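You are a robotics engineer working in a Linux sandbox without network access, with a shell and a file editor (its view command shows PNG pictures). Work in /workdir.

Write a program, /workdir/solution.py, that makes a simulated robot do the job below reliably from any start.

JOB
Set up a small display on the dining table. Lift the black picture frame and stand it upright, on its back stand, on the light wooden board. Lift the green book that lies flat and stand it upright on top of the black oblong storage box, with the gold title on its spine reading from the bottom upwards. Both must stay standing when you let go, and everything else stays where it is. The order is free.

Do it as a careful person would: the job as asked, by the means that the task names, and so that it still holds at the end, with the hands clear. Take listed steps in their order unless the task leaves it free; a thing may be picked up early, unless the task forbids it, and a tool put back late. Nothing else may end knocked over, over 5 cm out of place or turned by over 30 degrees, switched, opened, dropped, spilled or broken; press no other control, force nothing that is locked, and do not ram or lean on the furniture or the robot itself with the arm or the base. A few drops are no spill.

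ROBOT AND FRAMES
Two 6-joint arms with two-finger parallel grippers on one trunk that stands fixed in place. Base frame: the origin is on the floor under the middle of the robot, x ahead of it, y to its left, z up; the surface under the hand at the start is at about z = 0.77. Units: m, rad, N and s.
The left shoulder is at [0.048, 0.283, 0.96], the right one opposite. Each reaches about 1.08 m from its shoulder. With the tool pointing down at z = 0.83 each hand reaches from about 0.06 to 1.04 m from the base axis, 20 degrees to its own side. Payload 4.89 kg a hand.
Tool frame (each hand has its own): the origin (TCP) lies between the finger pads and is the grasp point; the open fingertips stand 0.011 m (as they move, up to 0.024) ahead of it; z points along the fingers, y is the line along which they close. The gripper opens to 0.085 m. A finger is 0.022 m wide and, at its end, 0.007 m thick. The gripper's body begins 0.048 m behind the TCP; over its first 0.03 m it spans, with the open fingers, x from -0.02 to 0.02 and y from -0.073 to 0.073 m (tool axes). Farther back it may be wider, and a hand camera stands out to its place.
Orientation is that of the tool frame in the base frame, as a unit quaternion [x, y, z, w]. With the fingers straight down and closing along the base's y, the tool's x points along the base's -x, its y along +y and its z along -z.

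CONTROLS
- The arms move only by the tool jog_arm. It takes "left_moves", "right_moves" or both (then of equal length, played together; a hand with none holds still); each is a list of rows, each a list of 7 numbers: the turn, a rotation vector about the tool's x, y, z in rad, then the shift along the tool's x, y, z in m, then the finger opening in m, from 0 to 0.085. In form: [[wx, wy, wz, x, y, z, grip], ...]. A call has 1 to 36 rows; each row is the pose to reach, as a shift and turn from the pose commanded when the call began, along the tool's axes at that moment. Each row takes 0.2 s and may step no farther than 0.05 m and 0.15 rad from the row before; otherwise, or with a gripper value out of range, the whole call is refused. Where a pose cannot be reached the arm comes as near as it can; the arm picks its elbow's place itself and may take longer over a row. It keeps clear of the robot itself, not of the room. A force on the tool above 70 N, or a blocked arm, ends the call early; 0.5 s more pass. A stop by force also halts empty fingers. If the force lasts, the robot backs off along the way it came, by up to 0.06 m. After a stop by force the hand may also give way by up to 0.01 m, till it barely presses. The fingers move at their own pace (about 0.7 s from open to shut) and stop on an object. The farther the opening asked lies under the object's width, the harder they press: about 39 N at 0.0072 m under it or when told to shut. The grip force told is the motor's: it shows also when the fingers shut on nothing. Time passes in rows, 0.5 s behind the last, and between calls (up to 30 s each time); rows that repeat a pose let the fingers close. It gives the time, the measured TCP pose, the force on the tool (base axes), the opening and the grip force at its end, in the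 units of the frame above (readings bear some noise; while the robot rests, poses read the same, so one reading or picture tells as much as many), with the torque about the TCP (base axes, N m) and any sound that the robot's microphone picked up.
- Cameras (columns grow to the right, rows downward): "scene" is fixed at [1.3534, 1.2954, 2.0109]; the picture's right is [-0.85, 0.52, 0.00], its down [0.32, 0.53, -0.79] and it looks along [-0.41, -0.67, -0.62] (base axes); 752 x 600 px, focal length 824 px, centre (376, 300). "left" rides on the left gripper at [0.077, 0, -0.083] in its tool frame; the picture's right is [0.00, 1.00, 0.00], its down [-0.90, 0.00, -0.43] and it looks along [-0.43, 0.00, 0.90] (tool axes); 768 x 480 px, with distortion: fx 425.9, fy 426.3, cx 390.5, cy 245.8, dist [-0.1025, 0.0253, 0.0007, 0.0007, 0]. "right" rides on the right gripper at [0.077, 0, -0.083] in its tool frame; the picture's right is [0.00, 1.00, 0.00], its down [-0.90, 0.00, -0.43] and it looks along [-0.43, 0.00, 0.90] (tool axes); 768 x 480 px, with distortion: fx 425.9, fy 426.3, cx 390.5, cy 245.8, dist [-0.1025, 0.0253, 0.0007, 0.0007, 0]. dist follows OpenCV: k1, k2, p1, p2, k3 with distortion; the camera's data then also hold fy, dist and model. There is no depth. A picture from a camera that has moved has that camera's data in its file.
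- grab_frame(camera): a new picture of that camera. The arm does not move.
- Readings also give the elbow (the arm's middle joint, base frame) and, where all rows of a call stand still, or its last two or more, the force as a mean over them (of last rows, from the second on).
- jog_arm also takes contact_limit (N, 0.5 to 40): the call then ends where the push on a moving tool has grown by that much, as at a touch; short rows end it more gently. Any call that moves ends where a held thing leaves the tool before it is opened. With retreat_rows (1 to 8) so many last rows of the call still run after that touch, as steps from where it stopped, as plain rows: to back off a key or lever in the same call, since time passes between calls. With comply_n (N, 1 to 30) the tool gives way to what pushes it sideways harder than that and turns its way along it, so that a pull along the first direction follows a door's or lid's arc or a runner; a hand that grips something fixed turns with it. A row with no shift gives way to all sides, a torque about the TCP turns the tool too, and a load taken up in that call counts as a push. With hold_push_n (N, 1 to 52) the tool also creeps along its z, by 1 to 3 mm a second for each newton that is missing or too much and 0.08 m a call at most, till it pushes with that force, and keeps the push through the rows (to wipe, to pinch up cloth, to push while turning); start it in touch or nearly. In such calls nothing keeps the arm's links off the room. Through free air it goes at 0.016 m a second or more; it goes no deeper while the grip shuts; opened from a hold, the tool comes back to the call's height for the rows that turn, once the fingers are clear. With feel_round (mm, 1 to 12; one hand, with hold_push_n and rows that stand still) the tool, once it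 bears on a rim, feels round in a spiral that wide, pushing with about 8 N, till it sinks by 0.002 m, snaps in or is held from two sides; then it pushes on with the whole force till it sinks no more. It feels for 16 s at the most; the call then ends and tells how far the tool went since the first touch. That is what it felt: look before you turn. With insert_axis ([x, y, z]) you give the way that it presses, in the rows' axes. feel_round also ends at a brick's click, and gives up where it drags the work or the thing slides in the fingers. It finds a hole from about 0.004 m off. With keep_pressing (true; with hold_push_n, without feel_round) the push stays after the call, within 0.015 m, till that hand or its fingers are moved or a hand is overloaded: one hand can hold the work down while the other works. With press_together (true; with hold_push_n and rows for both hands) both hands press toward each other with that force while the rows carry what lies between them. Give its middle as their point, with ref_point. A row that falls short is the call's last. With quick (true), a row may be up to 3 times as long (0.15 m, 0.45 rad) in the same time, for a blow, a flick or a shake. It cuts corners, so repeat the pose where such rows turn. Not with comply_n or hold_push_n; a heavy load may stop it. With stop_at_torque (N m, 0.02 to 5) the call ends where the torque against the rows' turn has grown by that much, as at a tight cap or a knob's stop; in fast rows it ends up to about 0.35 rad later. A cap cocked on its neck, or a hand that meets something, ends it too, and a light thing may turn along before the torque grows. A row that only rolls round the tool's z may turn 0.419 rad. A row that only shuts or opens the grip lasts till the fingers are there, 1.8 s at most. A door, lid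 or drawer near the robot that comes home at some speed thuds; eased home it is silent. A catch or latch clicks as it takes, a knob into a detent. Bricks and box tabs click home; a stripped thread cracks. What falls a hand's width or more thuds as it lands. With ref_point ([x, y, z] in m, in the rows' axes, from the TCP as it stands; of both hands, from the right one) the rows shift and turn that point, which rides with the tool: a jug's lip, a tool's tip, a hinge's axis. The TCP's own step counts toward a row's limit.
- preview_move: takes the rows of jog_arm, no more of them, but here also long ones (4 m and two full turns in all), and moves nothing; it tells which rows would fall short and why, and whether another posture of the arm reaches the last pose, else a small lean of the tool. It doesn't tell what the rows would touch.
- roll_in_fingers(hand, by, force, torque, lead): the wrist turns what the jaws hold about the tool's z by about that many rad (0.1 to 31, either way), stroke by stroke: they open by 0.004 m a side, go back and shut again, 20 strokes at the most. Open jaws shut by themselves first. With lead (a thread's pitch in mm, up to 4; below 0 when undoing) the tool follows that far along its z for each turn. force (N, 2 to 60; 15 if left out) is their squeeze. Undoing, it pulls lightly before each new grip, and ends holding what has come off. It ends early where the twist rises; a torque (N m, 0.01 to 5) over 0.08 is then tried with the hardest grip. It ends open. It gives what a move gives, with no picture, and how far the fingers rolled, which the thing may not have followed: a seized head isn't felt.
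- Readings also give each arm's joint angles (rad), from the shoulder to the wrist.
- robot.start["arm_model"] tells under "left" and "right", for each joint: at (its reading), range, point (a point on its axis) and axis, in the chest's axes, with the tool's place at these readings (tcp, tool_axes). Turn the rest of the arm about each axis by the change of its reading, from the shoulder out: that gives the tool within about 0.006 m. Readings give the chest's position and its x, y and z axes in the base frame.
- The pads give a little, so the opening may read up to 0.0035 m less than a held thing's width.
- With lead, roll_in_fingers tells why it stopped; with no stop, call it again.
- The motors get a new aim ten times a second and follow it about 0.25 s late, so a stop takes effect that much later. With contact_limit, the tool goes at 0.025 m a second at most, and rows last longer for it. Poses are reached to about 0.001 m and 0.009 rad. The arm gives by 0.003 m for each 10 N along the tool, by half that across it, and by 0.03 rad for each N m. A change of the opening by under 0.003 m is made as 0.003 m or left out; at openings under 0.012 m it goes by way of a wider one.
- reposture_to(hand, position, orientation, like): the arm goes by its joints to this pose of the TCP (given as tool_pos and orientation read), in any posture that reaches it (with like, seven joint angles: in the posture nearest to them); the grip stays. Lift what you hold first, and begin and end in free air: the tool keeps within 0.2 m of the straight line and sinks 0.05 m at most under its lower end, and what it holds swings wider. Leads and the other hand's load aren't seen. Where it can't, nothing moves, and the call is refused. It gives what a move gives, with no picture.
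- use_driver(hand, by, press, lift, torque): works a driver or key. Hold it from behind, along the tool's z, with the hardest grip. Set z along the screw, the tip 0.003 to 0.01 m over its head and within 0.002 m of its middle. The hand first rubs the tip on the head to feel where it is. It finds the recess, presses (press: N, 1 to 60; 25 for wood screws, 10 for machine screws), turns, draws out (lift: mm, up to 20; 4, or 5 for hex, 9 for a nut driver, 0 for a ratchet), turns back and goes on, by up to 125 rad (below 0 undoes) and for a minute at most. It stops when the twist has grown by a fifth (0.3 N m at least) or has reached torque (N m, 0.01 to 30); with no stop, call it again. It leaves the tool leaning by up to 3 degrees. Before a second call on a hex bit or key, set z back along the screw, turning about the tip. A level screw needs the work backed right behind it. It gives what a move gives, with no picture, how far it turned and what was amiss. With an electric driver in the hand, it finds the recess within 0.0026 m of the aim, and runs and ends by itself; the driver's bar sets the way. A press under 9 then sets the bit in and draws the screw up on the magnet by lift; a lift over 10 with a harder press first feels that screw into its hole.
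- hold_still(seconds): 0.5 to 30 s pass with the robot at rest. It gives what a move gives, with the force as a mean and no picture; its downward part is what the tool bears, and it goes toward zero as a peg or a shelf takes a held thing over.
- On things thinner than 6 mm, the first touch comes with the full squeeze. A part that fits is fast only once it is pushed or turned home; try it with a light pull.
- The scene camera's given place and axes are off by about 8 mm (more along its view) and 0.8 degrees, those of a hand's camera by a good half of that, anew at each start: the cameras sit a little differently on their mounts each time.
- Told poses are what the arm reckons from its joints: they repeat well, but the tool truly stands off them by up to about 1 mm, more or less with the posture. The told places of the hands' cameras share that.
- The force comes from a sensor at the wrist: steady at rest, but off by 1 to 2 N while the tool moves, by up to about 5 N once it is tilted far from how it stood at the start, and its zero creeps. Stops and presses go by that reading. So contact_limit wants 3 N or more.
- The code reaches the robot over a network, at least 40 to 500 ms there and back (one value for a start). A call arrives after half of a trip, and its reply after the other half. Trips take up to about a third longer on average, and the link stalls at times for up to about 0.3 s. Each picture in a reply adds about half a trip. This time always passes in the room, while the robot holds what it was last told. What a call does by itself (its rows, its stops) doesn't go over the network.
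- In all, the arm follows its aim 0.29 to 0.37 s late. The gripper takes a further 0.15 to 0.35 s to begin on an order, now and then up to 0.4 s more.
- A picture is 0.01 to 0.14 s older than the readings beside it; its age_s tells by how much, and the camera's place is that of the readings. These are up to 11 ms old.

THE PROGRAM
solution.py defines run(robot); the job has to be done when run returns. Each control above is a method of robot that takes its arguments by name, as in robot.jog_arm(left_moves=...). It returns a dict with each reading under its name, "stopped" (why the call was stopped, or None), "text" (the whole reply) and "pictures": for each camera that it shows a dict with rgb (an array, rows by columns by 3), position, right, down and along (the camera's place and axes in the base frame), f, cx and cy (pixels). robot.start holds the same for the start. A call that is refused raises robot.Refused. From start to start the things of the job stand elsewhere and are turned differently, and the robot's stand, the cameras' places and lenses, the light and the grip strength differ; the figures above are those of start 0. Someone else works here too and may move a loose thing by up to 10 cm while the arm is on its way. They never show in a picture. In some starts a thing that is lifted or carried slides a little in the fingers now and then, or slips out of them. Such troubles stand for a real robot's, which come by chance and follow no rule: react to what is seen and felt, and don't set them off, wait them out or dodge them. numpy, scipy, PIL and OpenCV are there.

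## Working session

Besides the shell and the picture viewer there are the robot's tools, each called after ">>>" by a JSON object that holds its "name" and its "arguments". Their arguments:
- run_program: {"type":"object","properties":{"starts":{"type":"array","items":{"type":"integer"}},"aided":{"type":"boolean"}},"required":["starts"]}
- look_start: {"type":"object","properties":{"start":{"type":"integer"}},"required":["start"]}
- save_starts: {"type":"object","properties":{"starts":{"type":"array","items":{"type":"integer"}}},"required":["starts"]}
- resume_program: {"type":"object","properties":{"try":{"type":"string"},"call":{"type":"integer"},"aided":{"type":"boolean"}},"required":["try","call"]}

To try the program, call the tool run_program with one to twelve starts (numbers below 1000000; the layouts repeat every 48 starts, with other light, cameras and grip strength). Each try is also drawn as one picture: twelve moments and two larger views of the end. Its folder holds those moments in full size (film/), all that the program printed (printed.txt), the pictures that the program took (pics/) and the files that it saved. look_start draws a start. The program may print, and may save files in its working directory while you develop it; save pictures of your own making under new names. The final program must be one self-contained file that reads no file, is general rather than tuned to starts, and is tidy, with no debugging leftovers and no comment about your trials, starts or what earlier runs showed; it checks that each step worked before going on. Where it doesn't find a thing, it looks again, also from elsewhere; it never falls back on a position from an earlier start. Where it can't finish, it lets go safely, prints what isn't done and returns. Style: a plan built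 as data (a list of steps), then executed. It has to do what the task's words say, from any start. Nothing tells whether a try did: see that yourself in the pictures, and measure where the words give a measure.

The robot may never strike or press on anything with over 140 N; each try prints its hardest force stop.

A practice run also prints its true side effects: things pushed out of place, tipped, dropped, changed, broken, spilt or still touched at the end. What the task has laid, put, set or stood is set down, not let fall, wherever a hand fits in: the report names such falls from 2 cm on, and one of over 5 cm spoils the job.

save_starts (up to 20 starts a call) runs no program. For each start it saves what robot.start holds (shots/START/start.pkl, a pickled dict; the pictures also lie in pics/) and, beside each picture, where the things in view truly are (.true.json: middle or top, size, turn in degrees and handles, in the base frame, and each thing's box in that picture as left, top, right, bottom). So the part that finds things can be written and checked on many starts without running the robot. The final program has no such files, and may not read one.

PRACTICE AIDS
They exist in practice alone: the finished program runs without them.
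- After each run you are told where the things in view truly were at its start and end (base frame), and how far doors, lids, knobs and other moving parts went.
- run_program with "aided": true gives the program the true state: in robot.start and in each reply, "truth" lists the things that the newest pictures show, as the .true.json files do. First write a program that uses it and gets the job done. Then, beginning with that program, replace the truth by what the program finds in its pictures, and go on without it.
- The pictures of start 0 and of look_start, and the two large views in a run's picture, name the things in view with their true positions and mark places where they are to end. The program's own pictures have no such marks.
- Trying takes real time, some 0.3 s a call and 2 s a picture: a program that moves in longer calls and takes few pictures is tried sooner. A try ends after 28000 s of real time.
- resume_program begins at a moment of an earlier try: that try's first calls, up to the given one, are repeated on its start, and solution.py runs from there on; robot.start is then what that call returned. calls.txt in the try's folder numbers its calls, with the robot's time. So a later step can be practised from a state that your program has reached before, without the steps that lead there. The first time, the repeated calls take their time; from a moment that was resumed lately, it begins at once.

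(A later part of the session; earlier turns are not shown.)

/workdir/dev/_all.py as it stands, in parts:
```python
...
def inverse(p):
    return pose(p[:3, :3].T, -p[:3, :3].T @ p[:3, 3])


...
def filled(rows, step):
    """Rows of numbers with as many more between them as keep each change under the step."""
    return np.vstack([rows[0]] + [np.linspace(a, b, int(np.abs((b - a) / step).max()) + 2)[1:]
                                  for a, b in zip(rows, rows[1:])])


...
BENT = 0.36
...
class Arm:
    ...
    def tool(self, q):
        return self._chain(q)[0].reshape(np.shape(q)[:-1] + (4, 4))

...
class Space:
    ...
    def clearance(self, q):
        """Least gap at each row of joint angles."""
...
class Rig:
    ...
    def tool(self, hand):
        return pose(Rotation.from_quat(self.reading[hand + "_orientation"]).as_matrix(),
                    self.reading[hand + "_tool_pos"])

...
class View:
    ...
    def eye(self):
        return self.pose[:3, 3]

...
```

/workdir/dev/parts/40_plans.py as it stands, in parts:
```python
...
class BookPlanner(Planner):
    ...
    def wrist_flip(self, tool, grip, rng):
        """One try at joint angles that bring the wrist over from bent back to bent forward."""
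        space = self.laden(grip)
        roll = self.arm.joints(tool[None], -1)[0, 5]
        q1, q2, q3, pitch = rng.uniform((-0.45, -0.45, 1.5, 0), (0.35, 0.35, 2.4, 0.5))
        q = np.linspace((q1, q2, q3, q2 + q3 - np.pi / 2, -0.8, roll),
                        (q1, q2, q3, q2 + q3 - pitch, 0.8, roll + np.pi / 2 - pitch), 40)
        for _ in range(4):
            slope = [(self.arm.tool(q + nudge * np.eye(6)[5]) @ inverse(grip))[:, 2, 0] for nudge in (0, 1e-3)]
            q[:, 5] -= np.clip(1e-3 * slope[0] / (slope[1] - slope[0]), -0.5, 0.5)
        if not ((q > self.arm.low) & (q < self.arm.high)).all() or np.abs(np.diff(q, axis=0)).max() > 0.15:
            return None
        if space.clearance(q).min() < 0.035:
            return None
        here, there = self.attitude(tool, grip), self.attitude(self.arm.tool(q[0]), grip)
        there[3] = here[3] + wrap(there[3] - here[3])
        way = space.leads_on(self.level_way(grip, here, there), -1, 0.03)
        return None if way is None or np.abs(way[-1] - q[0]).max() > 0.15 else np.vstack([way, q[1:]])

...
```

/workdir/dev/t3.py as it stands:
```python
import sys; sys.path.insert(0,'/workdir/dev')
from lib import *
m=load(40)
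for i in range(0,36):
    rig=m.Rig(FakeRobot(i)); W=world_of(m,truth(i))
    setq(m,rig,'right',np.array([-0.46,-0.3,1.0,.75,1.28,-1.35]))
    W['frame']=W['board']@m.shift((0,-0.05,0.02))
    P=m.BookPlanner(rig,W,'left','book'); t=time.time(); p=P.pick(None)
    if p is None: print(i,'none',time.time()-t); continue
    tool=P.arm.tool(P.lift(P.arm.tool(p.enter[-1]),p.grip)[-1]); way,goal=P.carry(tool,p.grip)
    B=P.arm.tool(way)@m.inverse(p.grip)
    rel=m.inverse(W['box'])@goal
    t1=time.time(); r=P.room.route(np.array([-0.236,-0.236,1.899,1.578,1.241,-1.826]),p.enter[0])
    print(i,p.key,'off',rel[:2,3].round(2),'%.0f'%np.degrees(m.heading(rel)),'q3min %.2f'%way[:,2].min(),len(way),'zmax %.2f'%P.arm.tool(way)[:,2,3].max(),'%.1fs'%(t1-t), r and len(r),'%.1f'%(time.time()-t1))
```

View /workdir/runs/009_start4/film.png

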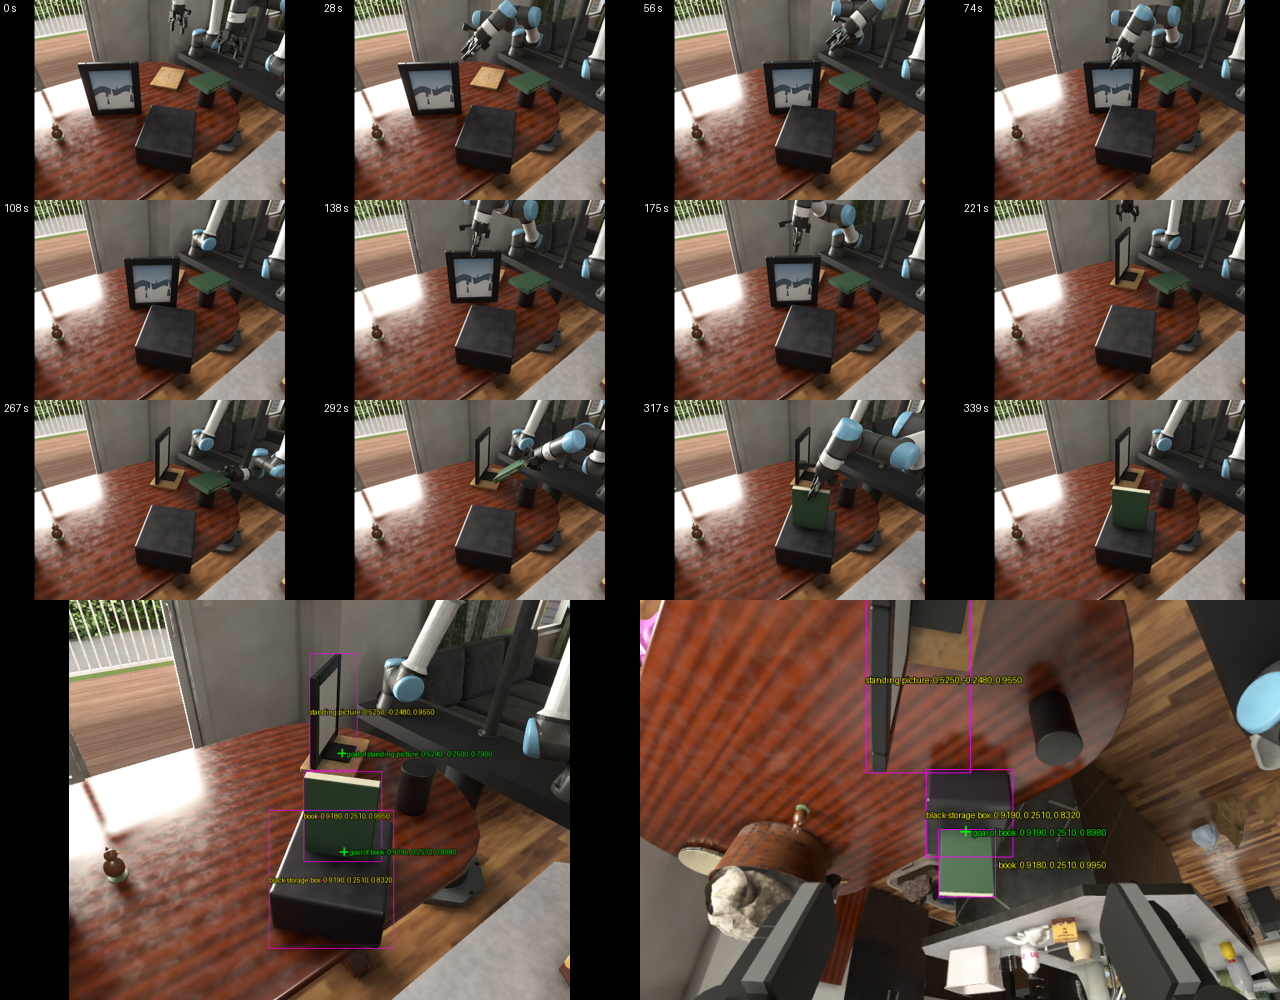

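```bash
cd /workdir; cut -c1-210 runs/009_start4/log.txt
```

```text
  look 0.0 cpu 6.2  book[0.522 0.127 0.933] frame[ 1.001 -0.154  0.935] box[0.923 0.247 0.832] board[ 0.525 -0.256  0.78 ]
frame watch
    jog right 12  9.7 p [ 0.383 -0.362  1.433] q [-0.36 -0.28  1.02  0.89  1.43 -0.77] F [-0.7, 0.6, -1.0] w 0.0853  
    jog left 13  13.4 p [0.365 0.339 1.453] q [-0.53 -0.32  0.98  0.72  1.19 -1.42] F [0.5, -1.3, -0.5] w 0.0853  
  look 13.4 cpu 0.9  book[ 1 -4  0] frame[ 1 -6  0] box[ 2 -4  0] board[ 0 -5  0]
frame draw_nearer
    jog right 18  21.9 p [ 0.84  -0.155  1.236] q [ 0.3   0.68  0.64  1.73  2.05 -1.98] F [-1.2, 1.9, 0.0] w 0.0853  
  look 21.9 cpu 1.1  book[ 1 -1  0] frame[ 3 -1  0] box[2 0 0] board[ 1 -2  0]
    jog right 7  27.6 p [ 0.875 -0.014  1.135] q [ 0.48  0.93  0.52  1.95  2.21 -2.3 ] F [-0.8, 2.1, 0.1] w 0.0853  
  look 27.6 cpu 0.7  book[ 1 -1  0] frame[ 3 -2  0] box[2 0 0] board[ 1 -2  0]
    jog right 11 {'contact_limit': 6} 34.9 p [ 0.924 -0.045  1.079] q [ 0.42  1.03  0.49  2.05  2.18 -2.36] F [-1.6, 2.8, 0.3] w 0.0853  
  look 34.9 cpu 0.7  book[ 1 -1  0] frame[ 3 -2  0] box[2 0 0] board[ 1 -2  0]
    jog right 8  41.3 p [ 0.924 -0.045  1.08 ] q [ 0.42  1.03  0.49  2.05  2.18 -2.36] F [-1.5, 2.5, 0.6] w 0.022  
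    jog right 25  47.6 p [0.742 0.064 1.082] q [ 0.65  0.75  0.97  2.09  2.29 -2.1 ] F [-2.8, 4.0, 1.4] w 0.022  
    jog right 10  52.4 p [0.743 0.063 1.082] q [ 0.65  0.75  0.97  2.09  2.29 -2.1 ] F [-0.8, 2.5, 0.4] w 0.0853  
    jog right 10  55.5 p [0.649 0.065 1.157] q [ 0.73  0.55  1.08  1.92  2.31 -2.  ] F [-0.9, 2.7, 0.1] w 0.0853  
  look 55.5 cpu 0.6  book[ 2 -1  0] frame[ 2 -1  0]MOVED[-184.  111.    0.] box[2 0 0] board[ 2 -2  0]
frame reach_for
    jog right 7  60.5 p [0.812 0.023 1.139] q [ 0.5   0.91  0.41  1.61  2.01 -2.18] F [-1.7, 1.6, 0.2] w 0.0853  
  look 60.5 cpu 0.6  book[ 2 -1  0] frame[ 2 -1  0] box[2 1 0] board[ 2 -1  0]
  pick (-30, 1, 0) None
frame grasp
    jog right 10 {'contact_limit': 6} 67.4 p [0.842 0.005 1.08 ] q [ 0.46  0.92  0.54  1.76  2.   -2.2 ] F [-1.5, 1.6, 0.7] w 0.0853  
  look 67.4 cpu 0.6  book[ 1 -1  0] frame[ 2 -1  0] box[2 0 0] board[ 1 -1  0]
    jog right 8  73.6 p [0.842 0.005 1.08 ] q [ 0.46  0.92  0.54  1.77  2.   -2.2 ] F [-1.8, 1.7, 0.0] w 0.022  
frame lift
    jog right 8  76.3 p [0.844 0.007 1.128] q [ 0.46  1.01  0.25  1.55  2.   -2.21] F [-1.4, 1.6, -7.2] w 0.022  
  look 76.3 cpu 0.7  book[ 1 -1  0] frame[ 2 -1  2] box[2 0 0] board[ 1 -1  0] grip [0.001 0.    0.308]
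frame carry
    jog right 13  81.8 p [ 0.772 -0.066  1.128] q [ 0.42  0.59  1.    1.91  1.99 -2.25] F [-1.1, 1.9, -0.2] w 0.0 stopped in row 10 (right hand): the held thing left the tool; the comm 
>>> frame: the frame slipped from the fingers
    jog right 10  86.8 p [ 0.772 -0.066  1.128] q [ 0.42  0.59  1.    1.91  1.99 -2.25] F [-1.1, 1.7, -0.2] w 0.0848  
    jog right 10  89.9 p [ 0.693 -0.068  1.213] q [ 0.46  0.42  1.04  1.76  2.   -2.2 ] F [-1.1, 1.8, -0.5] w 0.0848  
  look 89.9 cpu 8.6  book[ 1 -1  0] frame[ 2 -1  0]MOVED[-26. -38. -49.] box[3 0 0] board[ 1 -2  0]
frame watch
    jog right 20  105.4 p [ 0.37  -0.351  1.427] q [-0.3  -0.26  1.    0.82  1.47 -0.91] F [-0.1, 0.4, -1.0] w 0.0848  
    jog left 3  107.1 p [0.355 0.337 1.446] q [-0.49 -0.31  0.98  0.7   1.24 -1.47] F [0.4, -0.3, -0.4] w 0.0853  
  look 107.1 cpu 1.4  book[ 2 -1  0] frame[ 2 -1  0] box[3 0 0] board[ 1 -1  0]
frame draw_nearer
frame reach_for
    jog right 16  115.0 p [ 0.761 -0.144  1.252] q [ 0.24  0.69  0.38  1.21  1.72 -1.93] F [-0.4, 0.2, 0.2] w 0.0848  
  look 115.0 cpu 0.8  book[ 1 -1  0] frame[ 2 -1  0] box[3 0 0] board[ 0 -2  0]
    jog right 7  120.4 p [ 0.803 -0.023  1.147] q [ 0.39  0.93  0.24  1.33  1.78 -2.21] F [-1.2, 0.4, 0.3] w 0.0848  
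  look 120.4 cpu 0.9  book[ 2 -1  0] frame[ 2 -1  0] box[3 0 0] board[ 1 -1  0]
  pick (-15, 1, 0) None
frame grasp
    jog right 10 {'contact_limit': 6} 127.5 p [ 0.819 -0.033  1.079] q [ 0.37  0.87  0.54  1.57  1.78 -2.22] F [-1.3, 0.7, 1.1] w 0.0848  
  look 127.5 cpu 0.9  book[ 2 -1  0] frame[ 2 -1  0] box[3 0 0] board[ 1 -1  0]
    jog right 8  134.4 p [ 0.819 -0.033  1.079] q [ 0.37  0.87  0.54  1.57  1.78 -2.22] F [-1.3, 0.4, 0.4] w 0.022  
frame lift
    jog right 10  138.3 p [ 0.802 -0.042  1.129] q [ 0.37  0.83  0.48  1.47  1.78 -2.22] F [-1.2, 1.0, -7.1] w 0.022  
  look 138.3 cpu 0.9  book[ 1 -1  0] frame[ 1 -1  1] box[3 0 0] board[ 1 -1  0] grip [0.002 0.    0.329]
>>> frame: the frame has slid to the fingertips
    jog right 13 {'contact_limit': 9} 144.3 p [ 0.802 -0.042  1.1  ] q [ 0.37  0.81  0.6   1.56  1.78 -2.22] F [-0.7, 0.5, -4.4] w 0.022 stopped in row 12 (right hand): the force on the tool changed by as mu 
    jog right 10  149.4 p [ 0.802 -0.042  1.1  ] q [ 0.37  0.8   0.61  1.57  1.78 -2.22] F [-0.9, 0.8, 0.0] w 0.0853  
    jog right 10  152.6 p [ 0.742 -0.055  1.185] q [ 0.39  0.65  0.66  1.46  1.79 -2.21] F [-0.9, 0.1, 0.4] w 0.0853  
  look 152.6 cpu 1.3  book[ 1 -1  0] frame[ 1 -1  0]MOVED[  0.  -1. -28.] box[3 0 0] board[ 1 -1  0]
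frame watch
    jog right 19  160.7 p [ 0.371 -0.351  1.428] q [-0.3  -0.25  0.99  0.81  1.48 -0.9 ] F [-0.4, 0.6, 0.0] w 0.0853  
  look 160.7 cpu 1.4  book[ 2 -1  0] frame[ 2 -1  0] box[3 0 0] board[ 1 -1  0]
frame draw_nearer
frame reach_for
    jog right 16  168.9 p [ 0.749 -0.151  1.252] q [ 0.22  0.68  0.38  1.15  1.66 -1.94] F [-0.1, -0.1, 1.1] w 0.0853  
  look 168.9 cpu 1.3  book[ 1 -1  0] frame[ 1 -1  0] box[3 0 0] board[ 1 -2  0]
    jog right 7  174.6 p [ 0.794 -0.037  1.148] q [ 0.36  0.91  0.25  1.27  1.71 -2.22] F [-0.6, 0.2, 0.5] w 0.0853  
  look 174.6 cpu 0.9  book[ 1 -1  0] frame[ 2 -2  0] box[3 0 0] board[ 1 -1  0]
  pick (-10, 1, 0) None
frame grasp
    jog right 11 {'contact_limit': 6} 181.7 p [ 0.803 -0.044  1.079] q [ 0.35  0.83  0.59  1.53  1.71 -2.22] F [-0.7, 0.5, 0.1] w 0.0853  
  look 181.7 cpu 0.5  book[ 1 -1  0] frame[ 2 -2  0] box[3 0 0] board[ 1 -1  0]
    jog right 8  187.9 p [ 0.803 -0.044  1.079] q [ 0.35  0.83  0.59  1.53  1.71 -2.22] F [-1.1, 1.5, 0.0] w 0.022  
frame lift
    jog right 8  190.6 p [ 0.805 -0.044  1.13 ] q [ 0.35  0.92  0.29  1.31  1.72 -2.22] F [-0.3, 0.1, -6.8] w 0.022  
  look 190.6 cpu 0.8  book[ 1 -1  0] frame[ 2 -1  1] box[3 0 0] board[ 1 -1  0] grip [0.001 0.    0.308]
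frame carry
    jog right 14  197.2 p [ 0.701 -0.146  1.127] q [ 0.26  0.42  1.13  1.65  1.72 -2.14] F [-0.3, 1.2, -7.0] w 0.022  
  look 197.2 cpu 0.7  book[ 0 -1  0] frame[ 2 -1  0] box[3 0 0] board[ 1 -2  0] grip [0.001 0.    0.309]
    jog right 26  206.2 p [ 0.555 -0.291  1.127] q [ 0.04  0.1   1.47  1.43  1.68 -0.6 ] F [0.4, 0.8, -6.2] w 0.022  
  look 206.2 cpu 0.5  book[0 0 0] frame[ 0 -1  2] box[3 0 0] board[ 1 -1  0] grip [-0.     0.     0.312]
frame set_down
    jog right 13 {'contact_limit': 9} 211.4 p [ 0.553 -0.291  1.104] q [ 0.03  0.1   1.53  1.49  1.66 -0.58] F [-0.2, 0.1, -4.6] w 0.022 stopped in row 10 (right hand): the force on the tool changed by as mu 
  look 211.4 cpu 0.8  book[0 0 0] frame[ 0 -1  3] box[3 0 0] board[1 0 0] grip [-0.001  0.001  0.312]
frame let_go
    jog right 10  217.9 p [ 0.553 -0.291  1.105] q [ 0.04  0.1   1.53  1.48  1.67 -0.58] F [0.3, -0.1, 1.3] w 0.0848  
    jog right 9  220.8 p [ 0.515 -0.296  1.19 ] q [ 0.03  0.02  1.4   1.27  1.67 -0.59] F [0.7, 0.0, 0.6] w 0.0848  
  look 220.8 cpu 0.5  book[0 0 0] frame[1 0 0] box[3 0 0] board[ 1 -1  0]
frame inspect
    jog right 10  226.3 p [ 0.362 -0.367  1.412] q [-0.24 -0.19  0.96  0.72  1.62 -0.74] F [0.6, 0.1, -0.2] w 0.0848  
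    jog left 5  228.5 p [0.334 0.324 1.45 ] q [-0.51 -0.3   0.92  0.56  1.22 -1.75] F [0.1, -0.2, -0.3] w 0.0853  
  look 228.5 cpu 0.7  book[1 0 0] frame[2 0 0] box[3 0 1] board[ 2 -1  0]
book watch
    jog left 9  233.9 p [0.379 0.378 1.43 ] q [-0.4  -0.26  1.01  0.84  1.44 -0.9 ] F [-0.2, -0.6, -0.7] w 0.0853  
    jog right 8  236.7 p [ 0.358 -0.318  1.449] q [-0.43 -0.32  1.    0.75  1.22 -1.37] F [-0.5, 0.9, -1.6] w 0.0848  
  look 236.7 cpu 0.7  book[ 0 -1  0] frame[ 1 -1  0] box[2 0 0] board[ 1 -1  0]
book read_title
    jog left 12  242.7 p [0.52  0.299 1.1  ] q [-0.21 -0.11  1.8   1.62  1.24 -1.79] F [0.4, 0.7, -0.2] w 0.0853  
  look 242.7 cpu 0.7  book[ 0 -1  0] frame[ 0 -1  0] box[ 2 -1  0] board[ 1 -2  0]
book reach_for
    jog left 25  252.6 p [0.383 0.006 1.016] q [ 0.3   0.01  2.5   1.2  -0.82 -1.59] F [-0.8, -4.7, 0.0] w 0.0853  
  look 252.6 cpu 1.2  book[ 1 -1  0] frame[ 0 -1  0] box[2 0 0] board[ 1 -2  0]
    jog left 9  259.3 p [0.397 0.148 0.933] q [ 0.33 -0.02  2.7   1.11 -1.51 -1.57] F [0.1, -5.9, -0.8] w 0.0853  
  look 259.3 cpu 1.2  book[1 0 0] frame[0 0 0] box[2 0 0] board[ 1 -2  0]
  pick (-22, 1) None
book grasp
    jog left 7 {'contact_limit': 6} 266.6 p [0.443 0.13  0.933] q [ 0.34  0.09  2.58  1.1  -1.52 -1.57] F [-1.1, -5.5, -0.3] w 0.0853  
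  look 266.6 cpu 1.5  book[1 0 0] frame[1 0 0] box[2 0 0] board[ 1 -1  0]
    jog left 8  274.0 p [0.442 0.13  0.933] q [ 0.34  0.09  2.58  1.1  -1.52 -1.57] F [-0.7, -5.8, -0.2] w 0.026  
book lift
    jog left 7  276.5 p [0.443 0.13  0.978] q [ 0.34 -0.07  2.53  0.89 -1.52 -1.57] F [-0.7, -6.3, -5.5] w 0.026  
  look 276.5 cpu 1.4  book[2 0 1] frame[0 0 0] box[2 0 0] board[ 1 -1  0] grip [-0.     0.001  0.179]
book carry
    jog left 27  287.0 p [0.659 0.112 1.198] q [-0.09  0.18  1.7   0.73 -0.36 -1.25] F [-0.9, -3.7, -5.5] w 0.026  
    jog left 18  291.8 p [0.615 0.145 1.089] q [-0.09  0.19  1.7   1.74  0.67  0.12] F [-1.0, 0.3, -5.6] w 0.026  
  look 291.8 cpu 1.8  book[ 2 -3  1] frame[-1 -1  0] box[2 0 0] board[ 0 -1  0] grip [-0.002  0.001  0.18 ]
    jog left 17  300.1 p [0.742 0.199 1.125] q [-0.01  0.44  1.14  1.6   1.16  1.22] F [-1.0, 0.2, -6.2] w 0.026  
  look 300.1 cpu 2.1  book[ 2 -1  2] frame[0 0 0] box[1 0 0] board[ 0 -1  0] grip [0.    0.001 0.176]
    jog left 17  308.5 p [0.921 0.25  1.119] q [-0.04  0.84  0.53  1.61  1.29  2.3 ] F [-0.6, -0.8, -5.6] w 0.026  
  look 308.5 cpu 1.5  book[ 1 -2  1] frame[0 0 0] box[ 0 -2  0] board[ 0 -1  0] grip [0.001 0.    0.177]
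book set_down
    jog left 19 {'contact_limit': 9} 316.1 p [0.917 0.25  1.073] q [-0.04  0.79  0.74  1.79  1.27  2.29] F [0.2, -0.7, -2.5] w 0.026 stopped in row 17 (left hand): the force on the tool changed by as muc 
  look 316.1 cpu 0.9  book[ 1 -2  1] frame[-1 -1  0] box[ 0 -2  1] board[ 0 -2  0] grip [0.002 0.001 0.177]
book let_go
    jog left 10  323.9 p [0.917 0.249 1.073] q [-0.04  0.79  0.74  1.79  1.27  2.29] F [0.3, -0.6, -0.4] w 0.0853  
    jog left 10  327.1 p [0.849 0.28  1.158] q [-0.09  0.58  0.89  1.71  1.26  2.25] F [0.0, -0.8, -0.9] w 0.0853  
  look 327.1 cpu 0.4  book[ 1 -3  0] frame[-1 -1  0] box[ 0 -2  0] board[-5 -5  0]
book inspect
    jog left 24  335.4 p [0.395 0.394 1.446] q [-0.49 -0.31  1.04  0.95  1.37 -0.74] F [0.2, -1.4, -1.1] w 0.0853  
    jog right 4  337.3 p [ 0.373 -0.325  1.46 ] q [-0.52 -0.35  1.03  0.79  1.12 -1.3 ] F [-1.3, 1.6, -2.2] w 0.0848  
  look 337.3 cpu 0.7  book[ 1 -2  0] frame[-2 -1  0] box[ 0 -1  0] board[-1 -1  0]
>>> Done: the frame upright on the board.
>>> Done: the book upright on the box.
```

>>> {"name": "run_program", "arguments": {"starts": [1,2,3,5,6,7,8,10,11,12,13,14], "aided": true}}

```text
start 1: the program ran to its end; ended at 147 s after 97 calls; force stops 0; side effects: none; picture: runs/010_start1/film.png
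truly, at the start (base frame, m): standing picture middle [0.815, -0.211, 0.935], turned 64.0 degrees; board top [0.472, -0.153, 0.79], turned 0.0 degrees; book middle [0.52, 0.13, 0.933], turned -179.0 degrees; black storage box middle [0.9, 0.209, 0.832], turned 145.0 degrees; tea canister middle [0.52, 0.13, 0.837], turned 180.0 degrees; wooden board middle [0.472, -0.153, 0.78], turned 0.0 degrees
truly, at the end (base frame, m): standing picture middle [0.472, -0.153, 0.955], turned 0.0 degrees; board top [0.472, -0.153, 0.79], turned 0.0 degrees; book middle [0.899, 0.21, 0.995], turned -124.0 degrees; black storage box middle [0.9, 0.209, 0.832], turned 145.0 degrees
frame (5, 1, 0) slid 6 t 47
book (-15, 1) slid 6 t 129
Done: the frame upright on the board.
Done: the book upright on the box.

start 2: the program ran to its end; ended at 193 s after 122 calls; force stops 0; side effects: none; picture: runs/010_start2/film.png
truly, at the start (base frame, m): standing picture middle [0.903, -0.165, 0.935], turned -72.0 degrees; board top [0.618, -0.37, 0.79], turned -105.0 degrees; book middle [0.47, 0.13, 0.933], turned -179.0 degrees; black storage box middle [0.831, 0.177, 0.832], turned -169.0 degrees; tea canister middle [0.47, 0.13, 0.837], turned 180.0 degrees; wooden board middle [0.618, -0.37, 0.78], turned -105.0 degrees
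truly, at the end (base frame, m): standing picture middle [0.619, -0.37, 0.955], turned -105.0 degrees; board top [0.618, -0.37, 0.79], turned -105.0 degrees; book middle [0.829, 0.177, 0.995], turned -169.0 degrees; black storage box middle [0.831, 0.177, 0.832], turned -169.0 degrees
frame: the frame slipped from the fingers
MOVED frame lift frame [-37. -10.   0.]
frame (0, 1, 0) slid 0 t 91
book (-5, 1) slid 6 t 176
Done: the frame upright on the board.
Done: the book upright on the box.

start 3: the program ran to its end; ended at 249 s after 134 calls; force stops 0; side effects: none; picture: runs/010_start3/film.png
truly, at the start (base frame, m): standing picture middle [0.929, -0.293, 0.935], turned -163.0 degrees; board top [0.57, -0.135, 0.79], turned -1.0 degrees; book middle [0.57, 0.18, 0.933], turned -179.0 degrees; black storage box middle [0.837, 0.2, 0.832], turned -57.0 degrees; tea canister middle [0.57, 0.18, 0.837], turned 180.0 degrees; wooden board middle [0.57, -0.135, 0.78], turned -1.0 degrees
truly, at the end (base frame, m): standing picture middle [0.571, -0.136, 0.955], turned -1.0 degrees; board top [0.57, -0.135, 0.79], turned -1.0 degrees; book middle [0.837, 0.199, 0.995], turned 123.0 degrees; black storage box middle [0.837, 0.2, 0.832], turned -57.0 degrees
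frame (-15, 1, 0) slid 11 t 57
book: the left hand stopped: the arm left its way
MOVED book carry book [  4.  -1. -44.]
book (5, 1) slid 1 t 233
Done: the frame upright on the board.
Done: the book upright on the box.

start 5: the program ran to its end; ended at 145 s after 93 calls; force stops 0; side effects: none; picture: runs/010_start5/film.png
truly, at the start (base frame, m): standing picture middle [0.77, -0.437, 0.935], turned -83.0 degrees; board top [0.458, -0.156, 0.79], turned 163.0 degrees; book middle [0.52, 0.18, 0.933], turned -179.0 degrees; black storage box middle [0.803, 0.229, 0.832], turned 107.0 degrees; tea canister middle [0.52, 0.18, 0.837], turned 180.0 degrees; wooden board middle [0.458, -0.156, 0.78], turned 163.0 degrees
truly, at the end (base frame, m): standing picture middle [0.458, -0.156, 0.955], turned -16.0 degrees; board top [0.458, -0.156, 0.79], turned 163.0 degrees; book middle [0.804, 0.228, 0.995], turned 106.0 degrees; black storage box middle [0.803, 0.229, 0.832], turned 107.0 degrees
frame (0, 1, 0) slid -2 t 58
book (0, 1) slid -5 t 130
Done: the frame upright on the board.
Done: the book upright on the box.

start 6: the program ran to its end; ended at 154 s after 95 calls; force stops 0; side effects: none; picture: runs/010_start6/film.png
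truly, at the start (base frame, m): standing picture middle [0.819, -0.09, 0.935], turned 125.0 degrees; board top [0.416, -0.085, 0.79], turned 27.0 degrees; book middle [0.52, 0.18, 0.933], turned -179.0 degrees; black storage box middle [0.77, 0.316, 0.832], turned -57.0 degrees; tea canister middle [0.52, 0.18, 0.837], turned -180.0 degrees; wooden board middle [0.416, -0.085, 0.78], turned 27.0 degrees
truly, at the end (base frame, m): standing picture middle [0.418, -0.084, 0.955], turned 27.0 degrees; board top [0.416, -0.085, 0.79], turned 27.0 degrees; book middle [0.77, 0.319, 0.995], turned 123.0 degrees; black storage box middle [0.77, 0.316, 0.832], turned -57.0 degrees
frame (0, 1, 18) slid 1 t 56
book (0, 1) slid -3 t 137
Done: the frame upright on the board.
Done: the book upright on the box.

start 7: the program ran to its end; ended at 148 s after 99 calls; force stops 0; side effects: none; picture: runs/010_start7/film.png
truly, at the start (base frame, m): standing picture middle [0.926, -0.146, 0.935], turned -77.0 degrees; board top [0.458, -0.178, 0.79], turned 165.0 degrees; book middle [0.57, 0.18, 0.933], turned -179.0 degrees; black storage box middle [0.891, 0.275, 0.832], turned -109.0 degrees; tea canister middle [0.57, 0.18, 0.837], turned 180.0 degrees
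truly, at the end (base frame, m): standing picture middle [0.458, -0.177, 0.955], turned -15.0 degrees; board top [0.458, -0.178, 0.79], turned 165.0 degrees; book middle [0.89, 0.277, 0.995], turned 116.0 degrees; black storage box middle [0.891, 0.275, 0.832], turned -109.0 degrees
frame (-5, 1, 10) slid -2 t 50
book (10, 1) slid 2 t 134
Done: the frame upright on the board.
Done: the book upright on the box.

start 8: the program ran to its end; ended at 148 s after 95 calls; force stops 0; side effects: none; picture: runs/010_start8/film.png
truly, at the start (base frame, m): standing picture middle [0.933, -0.123, 0.935], turned -70.0 degrees; board top [0.625, -0.118, 0.79], turned 135.0 degrees; book middle [0.52, 0.18, 0.933], turned -179.0 degrees; black storage box middle [0.844, 0.252, 0.832], turned -179.0 degrees; tea canister middle [0.52, 0.18, 0.837], turned 180.0 degrees; wooden board middle [0.625, -0.118, 0.78], turned 135.0 degrees
truly, at the end (base frame, m): standing picture middle [0.626, -0.118, 0.955], turned -45.0 degrees; board top [0.625, -0.118, 0.79], turned 135.0 degrees; book middle [0.844, 0.252, 0.995], turned 92.0 degrees; black storage box middle [0.844, 0.252, 0.832], turned -179.0 degrees
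frame (0, 1, 18) slid -2 t 47
book (5, 1) slid -3 t 132
Done: the frame upright on the board.
Done: the book upright on the box.

start 10: the program ran to its end; ended at 182 s after 112 calls; force stops 0; side effects: none; picture: runs/010_start10/film.png
truly, at the start (base frame, m): standing picture middle [1.054, -0.232, 0.935], turned 51.0 degrees; board top [0.639, -0.334, 0.79], turned -33.0 degrees; book middle [0.52, 0.18, 0.933], turned -179.0 degrees; black storage box middle [0.88, 0.35, 0.832], turned 176.0 degrees; tea canister middle [0.52, 0.18, 0.837], turned 180.0 degrees; wooden board middle [0.639, -0.334, 0.78], turned -33.0 degrees
truly, at the end (base frame, m): standing picture middle [0.641, -0.334, 0.955], turned 148.0 degrees; book middle [0.88, 0.349, 0.995], turned -94.0 degrees; black storage box middle [0.88, 0.35, 0.832], turned 176.0 degrees
MOVED frame draw_nearer frame [-131. -169.    0.]
frame (30, -1, 0) slid 39 t 77
book (-10, 1) slid -3 t 164
Done: the frame upright on the board.
Done: the book upright on the box.

start 11: the program ran to its end; ended at 145 s after 95 calls; force stops 0; side effects: none; picture: runs/010_start11/film.png
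truly, at the start (base frame, m): standing picture middle [0.979, -0.262, 0.935], turned 66.0 degrees; board top [0.548, -0.354, 0.79], turned -125.0 degrees; book middle [0.52, 0.18, 0.933], turned -179.0 degrees; black storage box middle [0.78, 0.294, 0.832], turned -32.0 degrees; tea canister middle [0.52, 0.18, 0.837], turned 180.0 degrees; wooden board middle [0.548, -0.354, 0.78], turned -125.0 degrees
truly, at the end (base frame, m): standing picture middle [0.55, -0.352, 0.955], turned 56.0 degrees; board top [0.548, -0.354, 0.79], turned -125.0 degrees; book middle [0.778, 0.295, 0.995], turned 58.0 degrees; black storage box middle [0.78, 0.294, 0.832], turned -32.0 degrees
frame (30, -1, 18) slid -0 t 54
book (0, 1) slid -3 t 130
Done: the frame upright on the board.
Done: the book upright on the box.

start 12: the program ran to its end; ended at 248 s after 124 calls; force stops 0; side effects: none; picture: runs/010_start12/film.png
truly, at the start (base frame, m): standing picture middle [0.752, -0.083, 0.935], turned -137.0 degrees; board top [0.402, -0.11, 0.79], turned 167.0 degrees; book middle [0.47, 0.23, 0.933], turned -179.0 degrees; black storage box middle [0.801, 0.381, 0.832], turned -22.0 degrees; tea canister middle [0.47, 0.23, 0.837], turned 180.0 degrees; wooden board middle [0.402, -0.11, 0.78], turned 167.0 degrees
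truly, at the end (base frame, m): standing picture middle [0.403, -0.11, 0.955], turned -13.0 degrees; board top [0.402, -0.11, 0.79], turned 167.0 degrees; book middle [0.802, 0.383, 0.995], turned 68.0 degrees; black storage box middle [0.801, 0.381, 0.832], turned -22.0 degrees
frame: the frame has slid to the fingertips
frame (0, 1, 0) slid -2 t 119
book (5, 1) slid -4 t 226
Done: the frame upright on the board.
Done: the book upright on the box.

start 13: the program ran to its end; ended at 153 s after 93 calls; force stops 0; side effects: none; picture: runs/010_start13/film.png
truly, at the start (base frame, m): standing picture middle [0.777, -0.137, 0.935], turned 91.0 degrees; board top [0.51, -0.198, 0.79], turned -38.0 degrees; book middle [0.52, 0.13, 0.933], turned -179.0 degrees; black storage box middle [0.813, 0.212, 0.832], turned -140.0 degrees; tea canister middle [0.52, 0.13, 0.837], turned 180.0 degrees; wooden board middle [0.51, -0.198, 0.78], turned -38.0 degrees
truly, at the end (base frame, m): standing picture middle [0.512, -0.197, 0.955], turned -38.0 degrees; board top [0.51, -0.198, 0.79], turned -38.0 degrees; book middle [0.813, 0.214, 0.995], turned 130.0 degrees; black storage box middle [0.813, 0.212, 0.832], turned -140.0 degrees
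frame (10, 1, 0) slid 0 t 54
book (0, 1) slid -4 t 135
Done: the frame upright on the board.
Done: the book upright on the box.

start 14: the program ran to its end; ended at 237 s after 151 calls; force stops 0; side effects: none; picture: runs/010_start14/film.png
truly, at the start (base frame, m): standing picture middle [0.985, -0.15, 0.935], turned -126.0 degrees; board top [0.53, -0.265, 0.79], turned -163.0 degrees; book middle [0.52, 0.23, 0.933], turned -179.0 degrees; black storage box middle [0.811, 0.3, 0.832], turned -55.0 degrees; tea canister middle [0.52, 0.23, 0.837], turned 180.0 degrees; wooden board middle [0.53, -0.265, 0.78], turned -163.0 degrees
truly, at the end (base frame, m): standing picture middle [0.532, -0.266, 0.955], turned -163.0 degrees; board top [0.53, -0.265, 0.79], turned -163.0 degrees; book middle [0.81, 0.302, 0.995], turned 126.0 degrees; black storage box middle [0.811, 0.3, 0.832], turned -55.0 degrees
frame: the frame has slid to the fingertips
MOVED frame lift frame [ -1.  -1. -17.]
frame: the frame slipped from the fingers
MOVED frame carry frame [-21.  -4. -50.]
frame (-15, 1, 0) slid 8 t 133
book (0, 1) slid -2 t 221
Done: the frame upright on the board.
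Done: the book upright on the box.
```

```bash
cd /workdir; sed -n '/book lift/,/book watch/p' runs/010_start3/log.txt | cut -c1-230 | head -40; echo; sed -n '/frame lift/,/frame let_go/p' runs/010_start10/log.txt | cut -c1-230; echo;  sed -n '/pick/,/frame watch/p' runs/010_start12/log.txt | cut -c1-230 | head -20; grep -h "look" runs/010_*/log.txt | grep -c UNSEEN;  grep "look" runs/010_*/log.txt | grep UNSEEN | cut -c1-200
```

```text
book lift
    jog left 7  112.0 p [0.492 0.181 0.978] q [ 0.51  0.11  2.35  0.89 -2.15 -1.57] F [3.8, -0.2, -0.7] w 0.026  
  look 112.0 cpu 1.3  book[ 0  0 -1] frame[0 1 0] box[0 0 0] board[ 1 -1  0] grip [ 0.001 -0.     0.179]
book carry
    jog left 25  120.5 p [0.659 0.112 1.198] q [-0.09  0.18  1.7   0.73 -0.36 -1.18] F [4.5, -6.0, -4.0] w 0.026  
    jog left 17  123.6 p [0.612 0.093 1.182] q [-0.09  0.16  1.82  1.53 -0.01 -0.44] F [3.3, -6.8, -5.2] w 0.026  
>>> book: the left hand stopped: the arm left its way
    jog left 32 {'contact_limit': 12} 141.7 p [0.543 0.178 1.019] q [ 0.3   0.02  2.3   0.75 -1.77 -1.57] F [4.6, -0.7, -0.6] w 0.026  
    jog left 7 {'contact_limit': 12} 145.2 p [0.492 0.179 0.979] q [ 0.51  0.1   2.35  0.88 -2.15 -1.57] F [4.3, 0.1, -0.3] w 0.026  
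    jog left 34 {'contact_limit': 9} 149.1 p [0.492 0.179 0.933] q [ 0.51  0.24  2.4   1.08 -2.15 -1.58] F [3.8, -1.0, 3.1] w 0.026 stopped in row 16 (left hand): the force on the tool changed by as muc 
    jog left 10  152.5 p [0.492 0.179 0.933] q [ 0.51  0.23  2.39  1.05 -2.15 -1.57] F [4.4, -0.4, 5.7] w 0.0853  
    jog left 10  155.3 p [0.361 0.196 0.948] q [ 0.76  0.02  2.58  1.04 -2.41 -1.57] F [4.0, -0.8, 5.2] w 0.0853  
  look 155.3 cpu 1.8  book[0 0 0]MOVED[  4.  -1. -44.] frame[0 1 0] box[0 0 0] board[ 1 -1  0]
book watch
book lift
    jog left 7  205.0 p [0.495 0.178 0.977] q [ 0.52  0.12  2.34  0.88 -2.17 -1.57] F [3.6, -0.7, -0.6] w 0.026  
  look 205.0 cpu 1.1  book[0 0 0] frame[0 0 0] box[ 0 -1  1] board[ 1 -2  0] grip [ 0.001 -0.     0.179]
book carry
    jog left 25  213.7 p [0.659 0.113 1.197] q [-0.09  0.18  1.71  0.75 -0.37 -1.16] F [5.1, -5.5, -3.8] w 0.026  
    jog left 17  217.9 p [0.614 0.145 1.089] q [-0.09  0.18  1.71  1.75  0.67 -0.24] F [1.3, -4.6, -7.3] w 0.026  
  look 217.9 cpu 0.7  book[ 0 -2  0] frame[-1  0  0] box[1 0 1] board[1 0 0] grip [0.    0.001 0.181]
    jog left 12  222.9 p [0.748 0.185 1.1  ] q [0.04 0.4  1.28 1.87 1.28 0.39] F [0.2, -0.4, -6.4] w 0.026  
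  look 222.9 cpu 0.7  book[ 0 -1  0] frame[0 0 0] box[ 0 -1  0] board[ 1 -2  0] grip [0.001 0.001 0.179]
    jog left 10  227.5 p [0.838 0.2   1.12 ] q [0.13 0.8  0.52 1.38 1.62 0.7 ] F [-0.2, 0.6, -5.1] w 0.026  
  look 227.5 cpu 0.7  book[0 0 0] frame[0 0 0] box[ 0 -1  0] board[ 0.571 -0.137  0.78 ] grip [0.001 0.001 0.181]
book set_down
    jog left 18 {'contact_limit': 9} 233.0 p [0.837 0.201 1.075] q [0.12 0.76 0.7  1.53 1.61 0.7 ] F [0.0, 0.9, -5.6] w 0.026 stopped in row 16 (left hand): the force on the tool changed by as muc 
  look 233.0 cpu 0.5  book[0 0 1] frame[0 0 0] box[-1 -1  0] board[ 0.571 -0.137  0.78 ] grip [0.001 0.001 0.18 ]
book let_go
    jog left 10  237.8 p [0.838 0.201 1.075] q [0.12 0.76 0.7  1.53 1.61 0.7 ] F [-0.1, 0.5, -0.1] w 0.0853  
    jog left 10  240.7 p [0.784 0.212 1.16 ] q [0.11 0.61 0.73 1.41 1.61 0.69] F [0.4, 0.0, -1.1] w 0.0853  
  look 240.7 cpu 0.6  book[ 0 -1  0] frame[0 0 0] box[ 0 -1  0] board[ 0 -2  0]
book inspect
    jog left 16  246.3 p [0.39  0.383 1.441] q [-0.45 -0.29  1.02  0.9   1.39 -0.83] F [0.0, 0.6, -0.7] w 0.0853  
    jog right 4  247.9 p [ 0.369 -0.324  1.454] q [-0.47 -0.34  1.02  0.79  1.18 -1.29] F [-1.0, 1.1, 1.2] w 0.0853  
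  look 247.9 cpu 0.7  book[ 0 -1  0] frame[ 0 -1  0] box[ 0 -2  0] board[ 0 -2  0]
>>> Done: the frame upright on the board.
>>> Done: the book upright on the box.

frame lift
    jog right 8  61.3 p [ 0.962 -0.433  1.128] q [-0.29  0.96  0.31  1.49  1.09  2.01] F [-0.3, -0.7, -7.1] w 0.0221  
  look 61.3 cpu 0.9  book[0 1 0] frame[ 0 -1  1] box[2 0 0] board[2 0 0] grip [0.    0.    0.309]
frame carry
    jog right 14  66.3 p [ 0.828 -0.368  1.131] q [-0.27  0.54  1.01  1.63  1.06  1.72] F [2.4, -0.1, 4.2] w 0.0221  
  look 66.3 cpu 0.7  book[0 1 0] frame[ 0 -1  0] box[2 0 0] board[1 1 0] grip [-0.003  0.001  0.341]
    jog right 26  73.4 p [ 0.669 -0.294  1.16 ] q [-0.11  0.56  0.76  0.86  1.33  0.43] F [0.7, 0.3, -6.8] w 0.0221  
  look 73.4 cpu 0.7  book[0 1 0] frame[0 1 1] box[2 1 0] board[0 1 0] grip [-0.004  0.001  0.346]
frame set_down
    jog right 13 {'contact_limit': 9} 77.2 p [ 0.67  -0.295  1.138] q [-0.1   0.56  0.83  0.92  1.35  0.41] F [1.0, 0.6, -6.6] w 0.0221 stopped in row 10 (right hand): the force on the tool changed by as mu 
  look 77.2 cpu 0.4  book[0 1 0] frame[0 0 0] box[2 1 0] board[0 1 0] grip [-0.003  0.001  0.348]
frame let_go

  pick (0, 1, 0) None
frame grasp
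    jog right 10 {'contact_limit': 6} 35.9 p [ 0.72  -0.046  1.079] q [0.34 0.64 0.88 1.52 1.57 2.74] F [0.2, -0.3, -0.1] w 0.0851  
  look 35.9 cpu 0.6  book[2 0 0] frame[2 0 0] box[ 3 -1  0] board[2 1 0]
    jog right 8  42.2 p [ 0.72  -0.046  1.078] q [0.34 0.64 0.88 1.52 1.57 2.74] F [-0.8, 2.2, 0.0] w 0.0221  
frame lift
    jog right 8  45.5 p [ 0.722 -0.045  1.129] q [0.34 0.68 0.68 1.35 1.58 2.74] F [0.5, -0.2, -7.4] w 0.0221  
  look 45.5 cpu 0.6  book[2 0 0] frame[1 0 0] box[ 3 -1  0] board[2 2 0] grip [-0.008 -0.001  0.352]
>>> frame: the frame has slid to the fingertips
    jog right 8 {'contact_limit': 9} 50.4 p [ 0.722 -0.045  1.122] q [0.34 0.67 0.71 1.38 1.58 2.74] F [-0.3, -0.5, -5.2] w 0.0221 stopped in row 6 (right hand): the force on the tool changed by as muc 
    jog right 10  54.6 p [ 0.722 -0.045  1.122] q [0.34 0.67 0.71 1.38 1.58 2.74] F [0.3, 0.0, -0.2] w 0.0851  
    jog right 10  57.7 p [ 0.678 -0.069  1.206] q [0.33 0.57 0.66 1.22 1.58 2.73] F [0.5, 0.3, 0.0] w 0.0851  
  look 57.7 cpu 0.4  book[ 2 -1  0] frame[2 0 0] box[ 3 -1  0] board[2 1 0]
frame watch
  pick (0, 1, 0) None
frame grasp
    jog right 10 {'contact_limit': 6} 87.8 p [ 0.718 -0.053  1.078] q [0.33 0.63 0.9  1.52 1.57 2.73] F [0.2, 0.1, 0.4] w 0.0851  
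  look 87.8 cpu 0.5  book[2 0 0] frame[2 0 0] box[ 4 -1  0] board[2 2 0]
    jog right 8  94.1 p [ 0.718 -0.052  1.078] q [0.33 0.63 0.9  1.52 1.58 2.74] F [0.5, 0.9, 0.4] w 0.0221  
frame lift
3
runs/010_start10/log.txt:  look 157.6 cpu 1.8  book[2 0 1] frame[-1 -1  0] box[ 1 -1  0] board(UNSEEN)[1 1 0] grip [0.002 0.001 0.177]
runs/010_start10/log.txt:  look 163.7 cpu 2.0  book[1 1 2] frame[-1 -1  0] box[1 0 1] board(UNSEEN)[1 1 0] grip [0.002 0.001 0.176]
runs/010_start7/log.txt:  look 128.9 cpu 0.9  book[ 2 -1  2] frame[0 0 0] box[1 0 0] board(UNSEEN)[3 1 0] grip [0.001 0.002 0.181]
```

```bash
cd /workdir/dev; python - <<'EOF'
p='parts/40_plans.py'; s=open(p).read()
a=s.index("        q1, q2, q3, pitch = rng.uniform"); b=s.index("        if space.clearance(q).min() < 0.035:")
s=s[:a]+'''        q1, q2, q3, crossing, last = rng.uniform((-0.45, -0.45, 1.5, 0.8, 0), (0.35, 0.35, 2.4, np.pi / 2, 0.5))
        stations = [(np.pi / 2, -0.8), (crossing, -BENT - 0.1), (crossing, BENT + 0.1), (last, 0.8)]
        q = filled(np.array([(q1, q2, q3, q2 + q3 - pitch, q5, roll + np.pi / 2 - pitch) for pitch, q5 in stations]), 0.05)
        for _ in range(4):
            slope = [(self.arm.tool(q + nudge * np.eye(6)[5]) @ inverse(grip))[:, 2, 0] for nudge in (0, 1e-3)]
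            q[:, 5] -= np.clip(1e-3 * slope[0] / (slope[1] - slope[0]), -0.5, 0.5)
        if not ((q > self.arm.low) & (q < self.arm.high)).all() or np.abs(np.diff(q, axis=0)).max() > 0.15:
            return None
'''+s[b:]
open(p,'w').write(s)
EOF
export OMP_NUM_THREADS=1 OPENBLAS_NUM_THREADS=1; python t3.py
```

```text
0 (10, 1) off [0. 0.] -90 q3min 0.62 102 zmax 1.17 4.5s 5 0.7
1 (-15, 1) off [0. 0.] 0 q3min 0.50 122 zmax 1.17 5.0s 6 0.4
2 (-5, 1) off [0. 0.] -90 q3min 0.48 115 zmax 1.17 2.5s 6 0.6
3 (5, 1) off [0. 0.] 90 q3min 0.54 97 zmax 1.17 3.5s 5 0.5
4 (-22, 1) off [0. 0.] -90 q3min 0.58 107 zmax 1.37 8.3s 7 0.3
5 (0, 1) off [0. 0.] -90 q3min 0.70 98 zmax 1.24 7.3s 6 0.4
6 (0, 1) off [0. 0.] 90 q3min 0.95 97 zmax 1.24 4.3s 5 0.4
7 (10, 1) off [0. 0.] 90 q3min 0.51 101 zmax 1.24 5.8s 5 0.4
8 (5, 1) off [0. 0.] 180 q3min 0.64 100 zmax 1.24 4.9s 5 0.4
9 (0, -1) off [0. 0.] -0 q3min 1.01 113 zmax 1.37 3.7s 5 0.4
10 (-10, 1) off [0. 0.] -45 q3min 0.57 118 zmax 1.17 3.4s 6 0.3
11 (0, 1) off [0. 0.] 0 q3min 0.89 103 zmax 1.34 5.5s 5 0.3
12 (5, 1) off [0. 0.] -0 q3min 0.96 97 zmax 1.21 4.9s 8 0.4
13 (0, 1) off [0. 0.] 180 q3min 0.60 101 zmax 1.17 2.8s 5 0.4
14 (0, 1) off [0. 0.] 90 q3min 0.74 101 zmax 1.17 2.6s 5 0.2
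15 (-15, -1) off [0. 0.] 90 q3min 0.52 131 zmax 1.32 4.6s 6 0.3
16 (0, 1) off [0. 0.] -90 q3min 0.82 103 zmax 1.34 6.4s 5 0.3
17 (10, 1) off [0. 0.] 180 q3min 0.62 101 zmax 1.24 6.5s 7 0.4
18 (0, 1) off [0. 0.] 180 q3min 0.61 99 zmax 1.24 4.4s 5 0.2
19 (0, 1) off [0. 0.] -165 q3min 0.75 88 zmax 1.18 2.9s 5 0.2
20 (-22, 1) off [0. 0.] -165 q3min 0.54 101 zmax 1.25 5.3s 6 0.2
21 (-10, 1) off [0.02 0.  ] -30 q3min 0.43 120 zmax 1.18 2.9s 6 0.3
22 (-10, 1) off [-0.08  0.  ] 90 q3min 0.35 117 zmax 1.20 4.7s 6 0.4
23 (5, 1) off [0. 0.] -90 q3min 0.70 103 zmax 1.24 7.3s 8 2.0
24 (5, 1) off [0. 0.] 90 q3min 0.56 104 zmax 1.17 2.6s 5 0.3
25 (-5, 1) off [0. 0.] 120 q3min 0.53 117 zmax 1.18 2.6s 6 0.3
26 (-37, 1) off [0. 0.] 180 q3min 0.58 100 zmax 1.24 6.1s 5 1.1
27 (10, 1) off [0. 0.] 0 q3min 0.60 89 zmax 1.20 3.3s 5 0.3
28 (0, -1) off [0. 0.] -90 q3min 0.63 94 zmax 1.25 4.6s 6 0.4
29 (5, 1) off [0. 0.] 180 q3min 0.53 106 zmax 1.34 6.0s 5 0.3
30 (0, 1) off [0. 0.] 180 q3min 0.65 95 zmax 1.25 5.9s 5 0.3
31 (0, 1) off [0. 0.] -0 q3min 0.54 105 zmax 1.34 6.3s 5 0.2
32 (0, 1) off [0. 0.] -90 q3min 0.69 104 zmax 1.34 6.2s 5 0.4
33 (0, 1) off [0. 0.] -90 q3min 0.60 92 zmax 1.18 3.3s 6 0.2
34 (5, 1) off [0. 0.] 90 q3min 0.56 105 zmax 1.34 6.7s 5 0.4
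35 (0, 1) off [0. 0.] 0 q3min 0.56 96 zmax 1.25 7.0s 5 0.3
```

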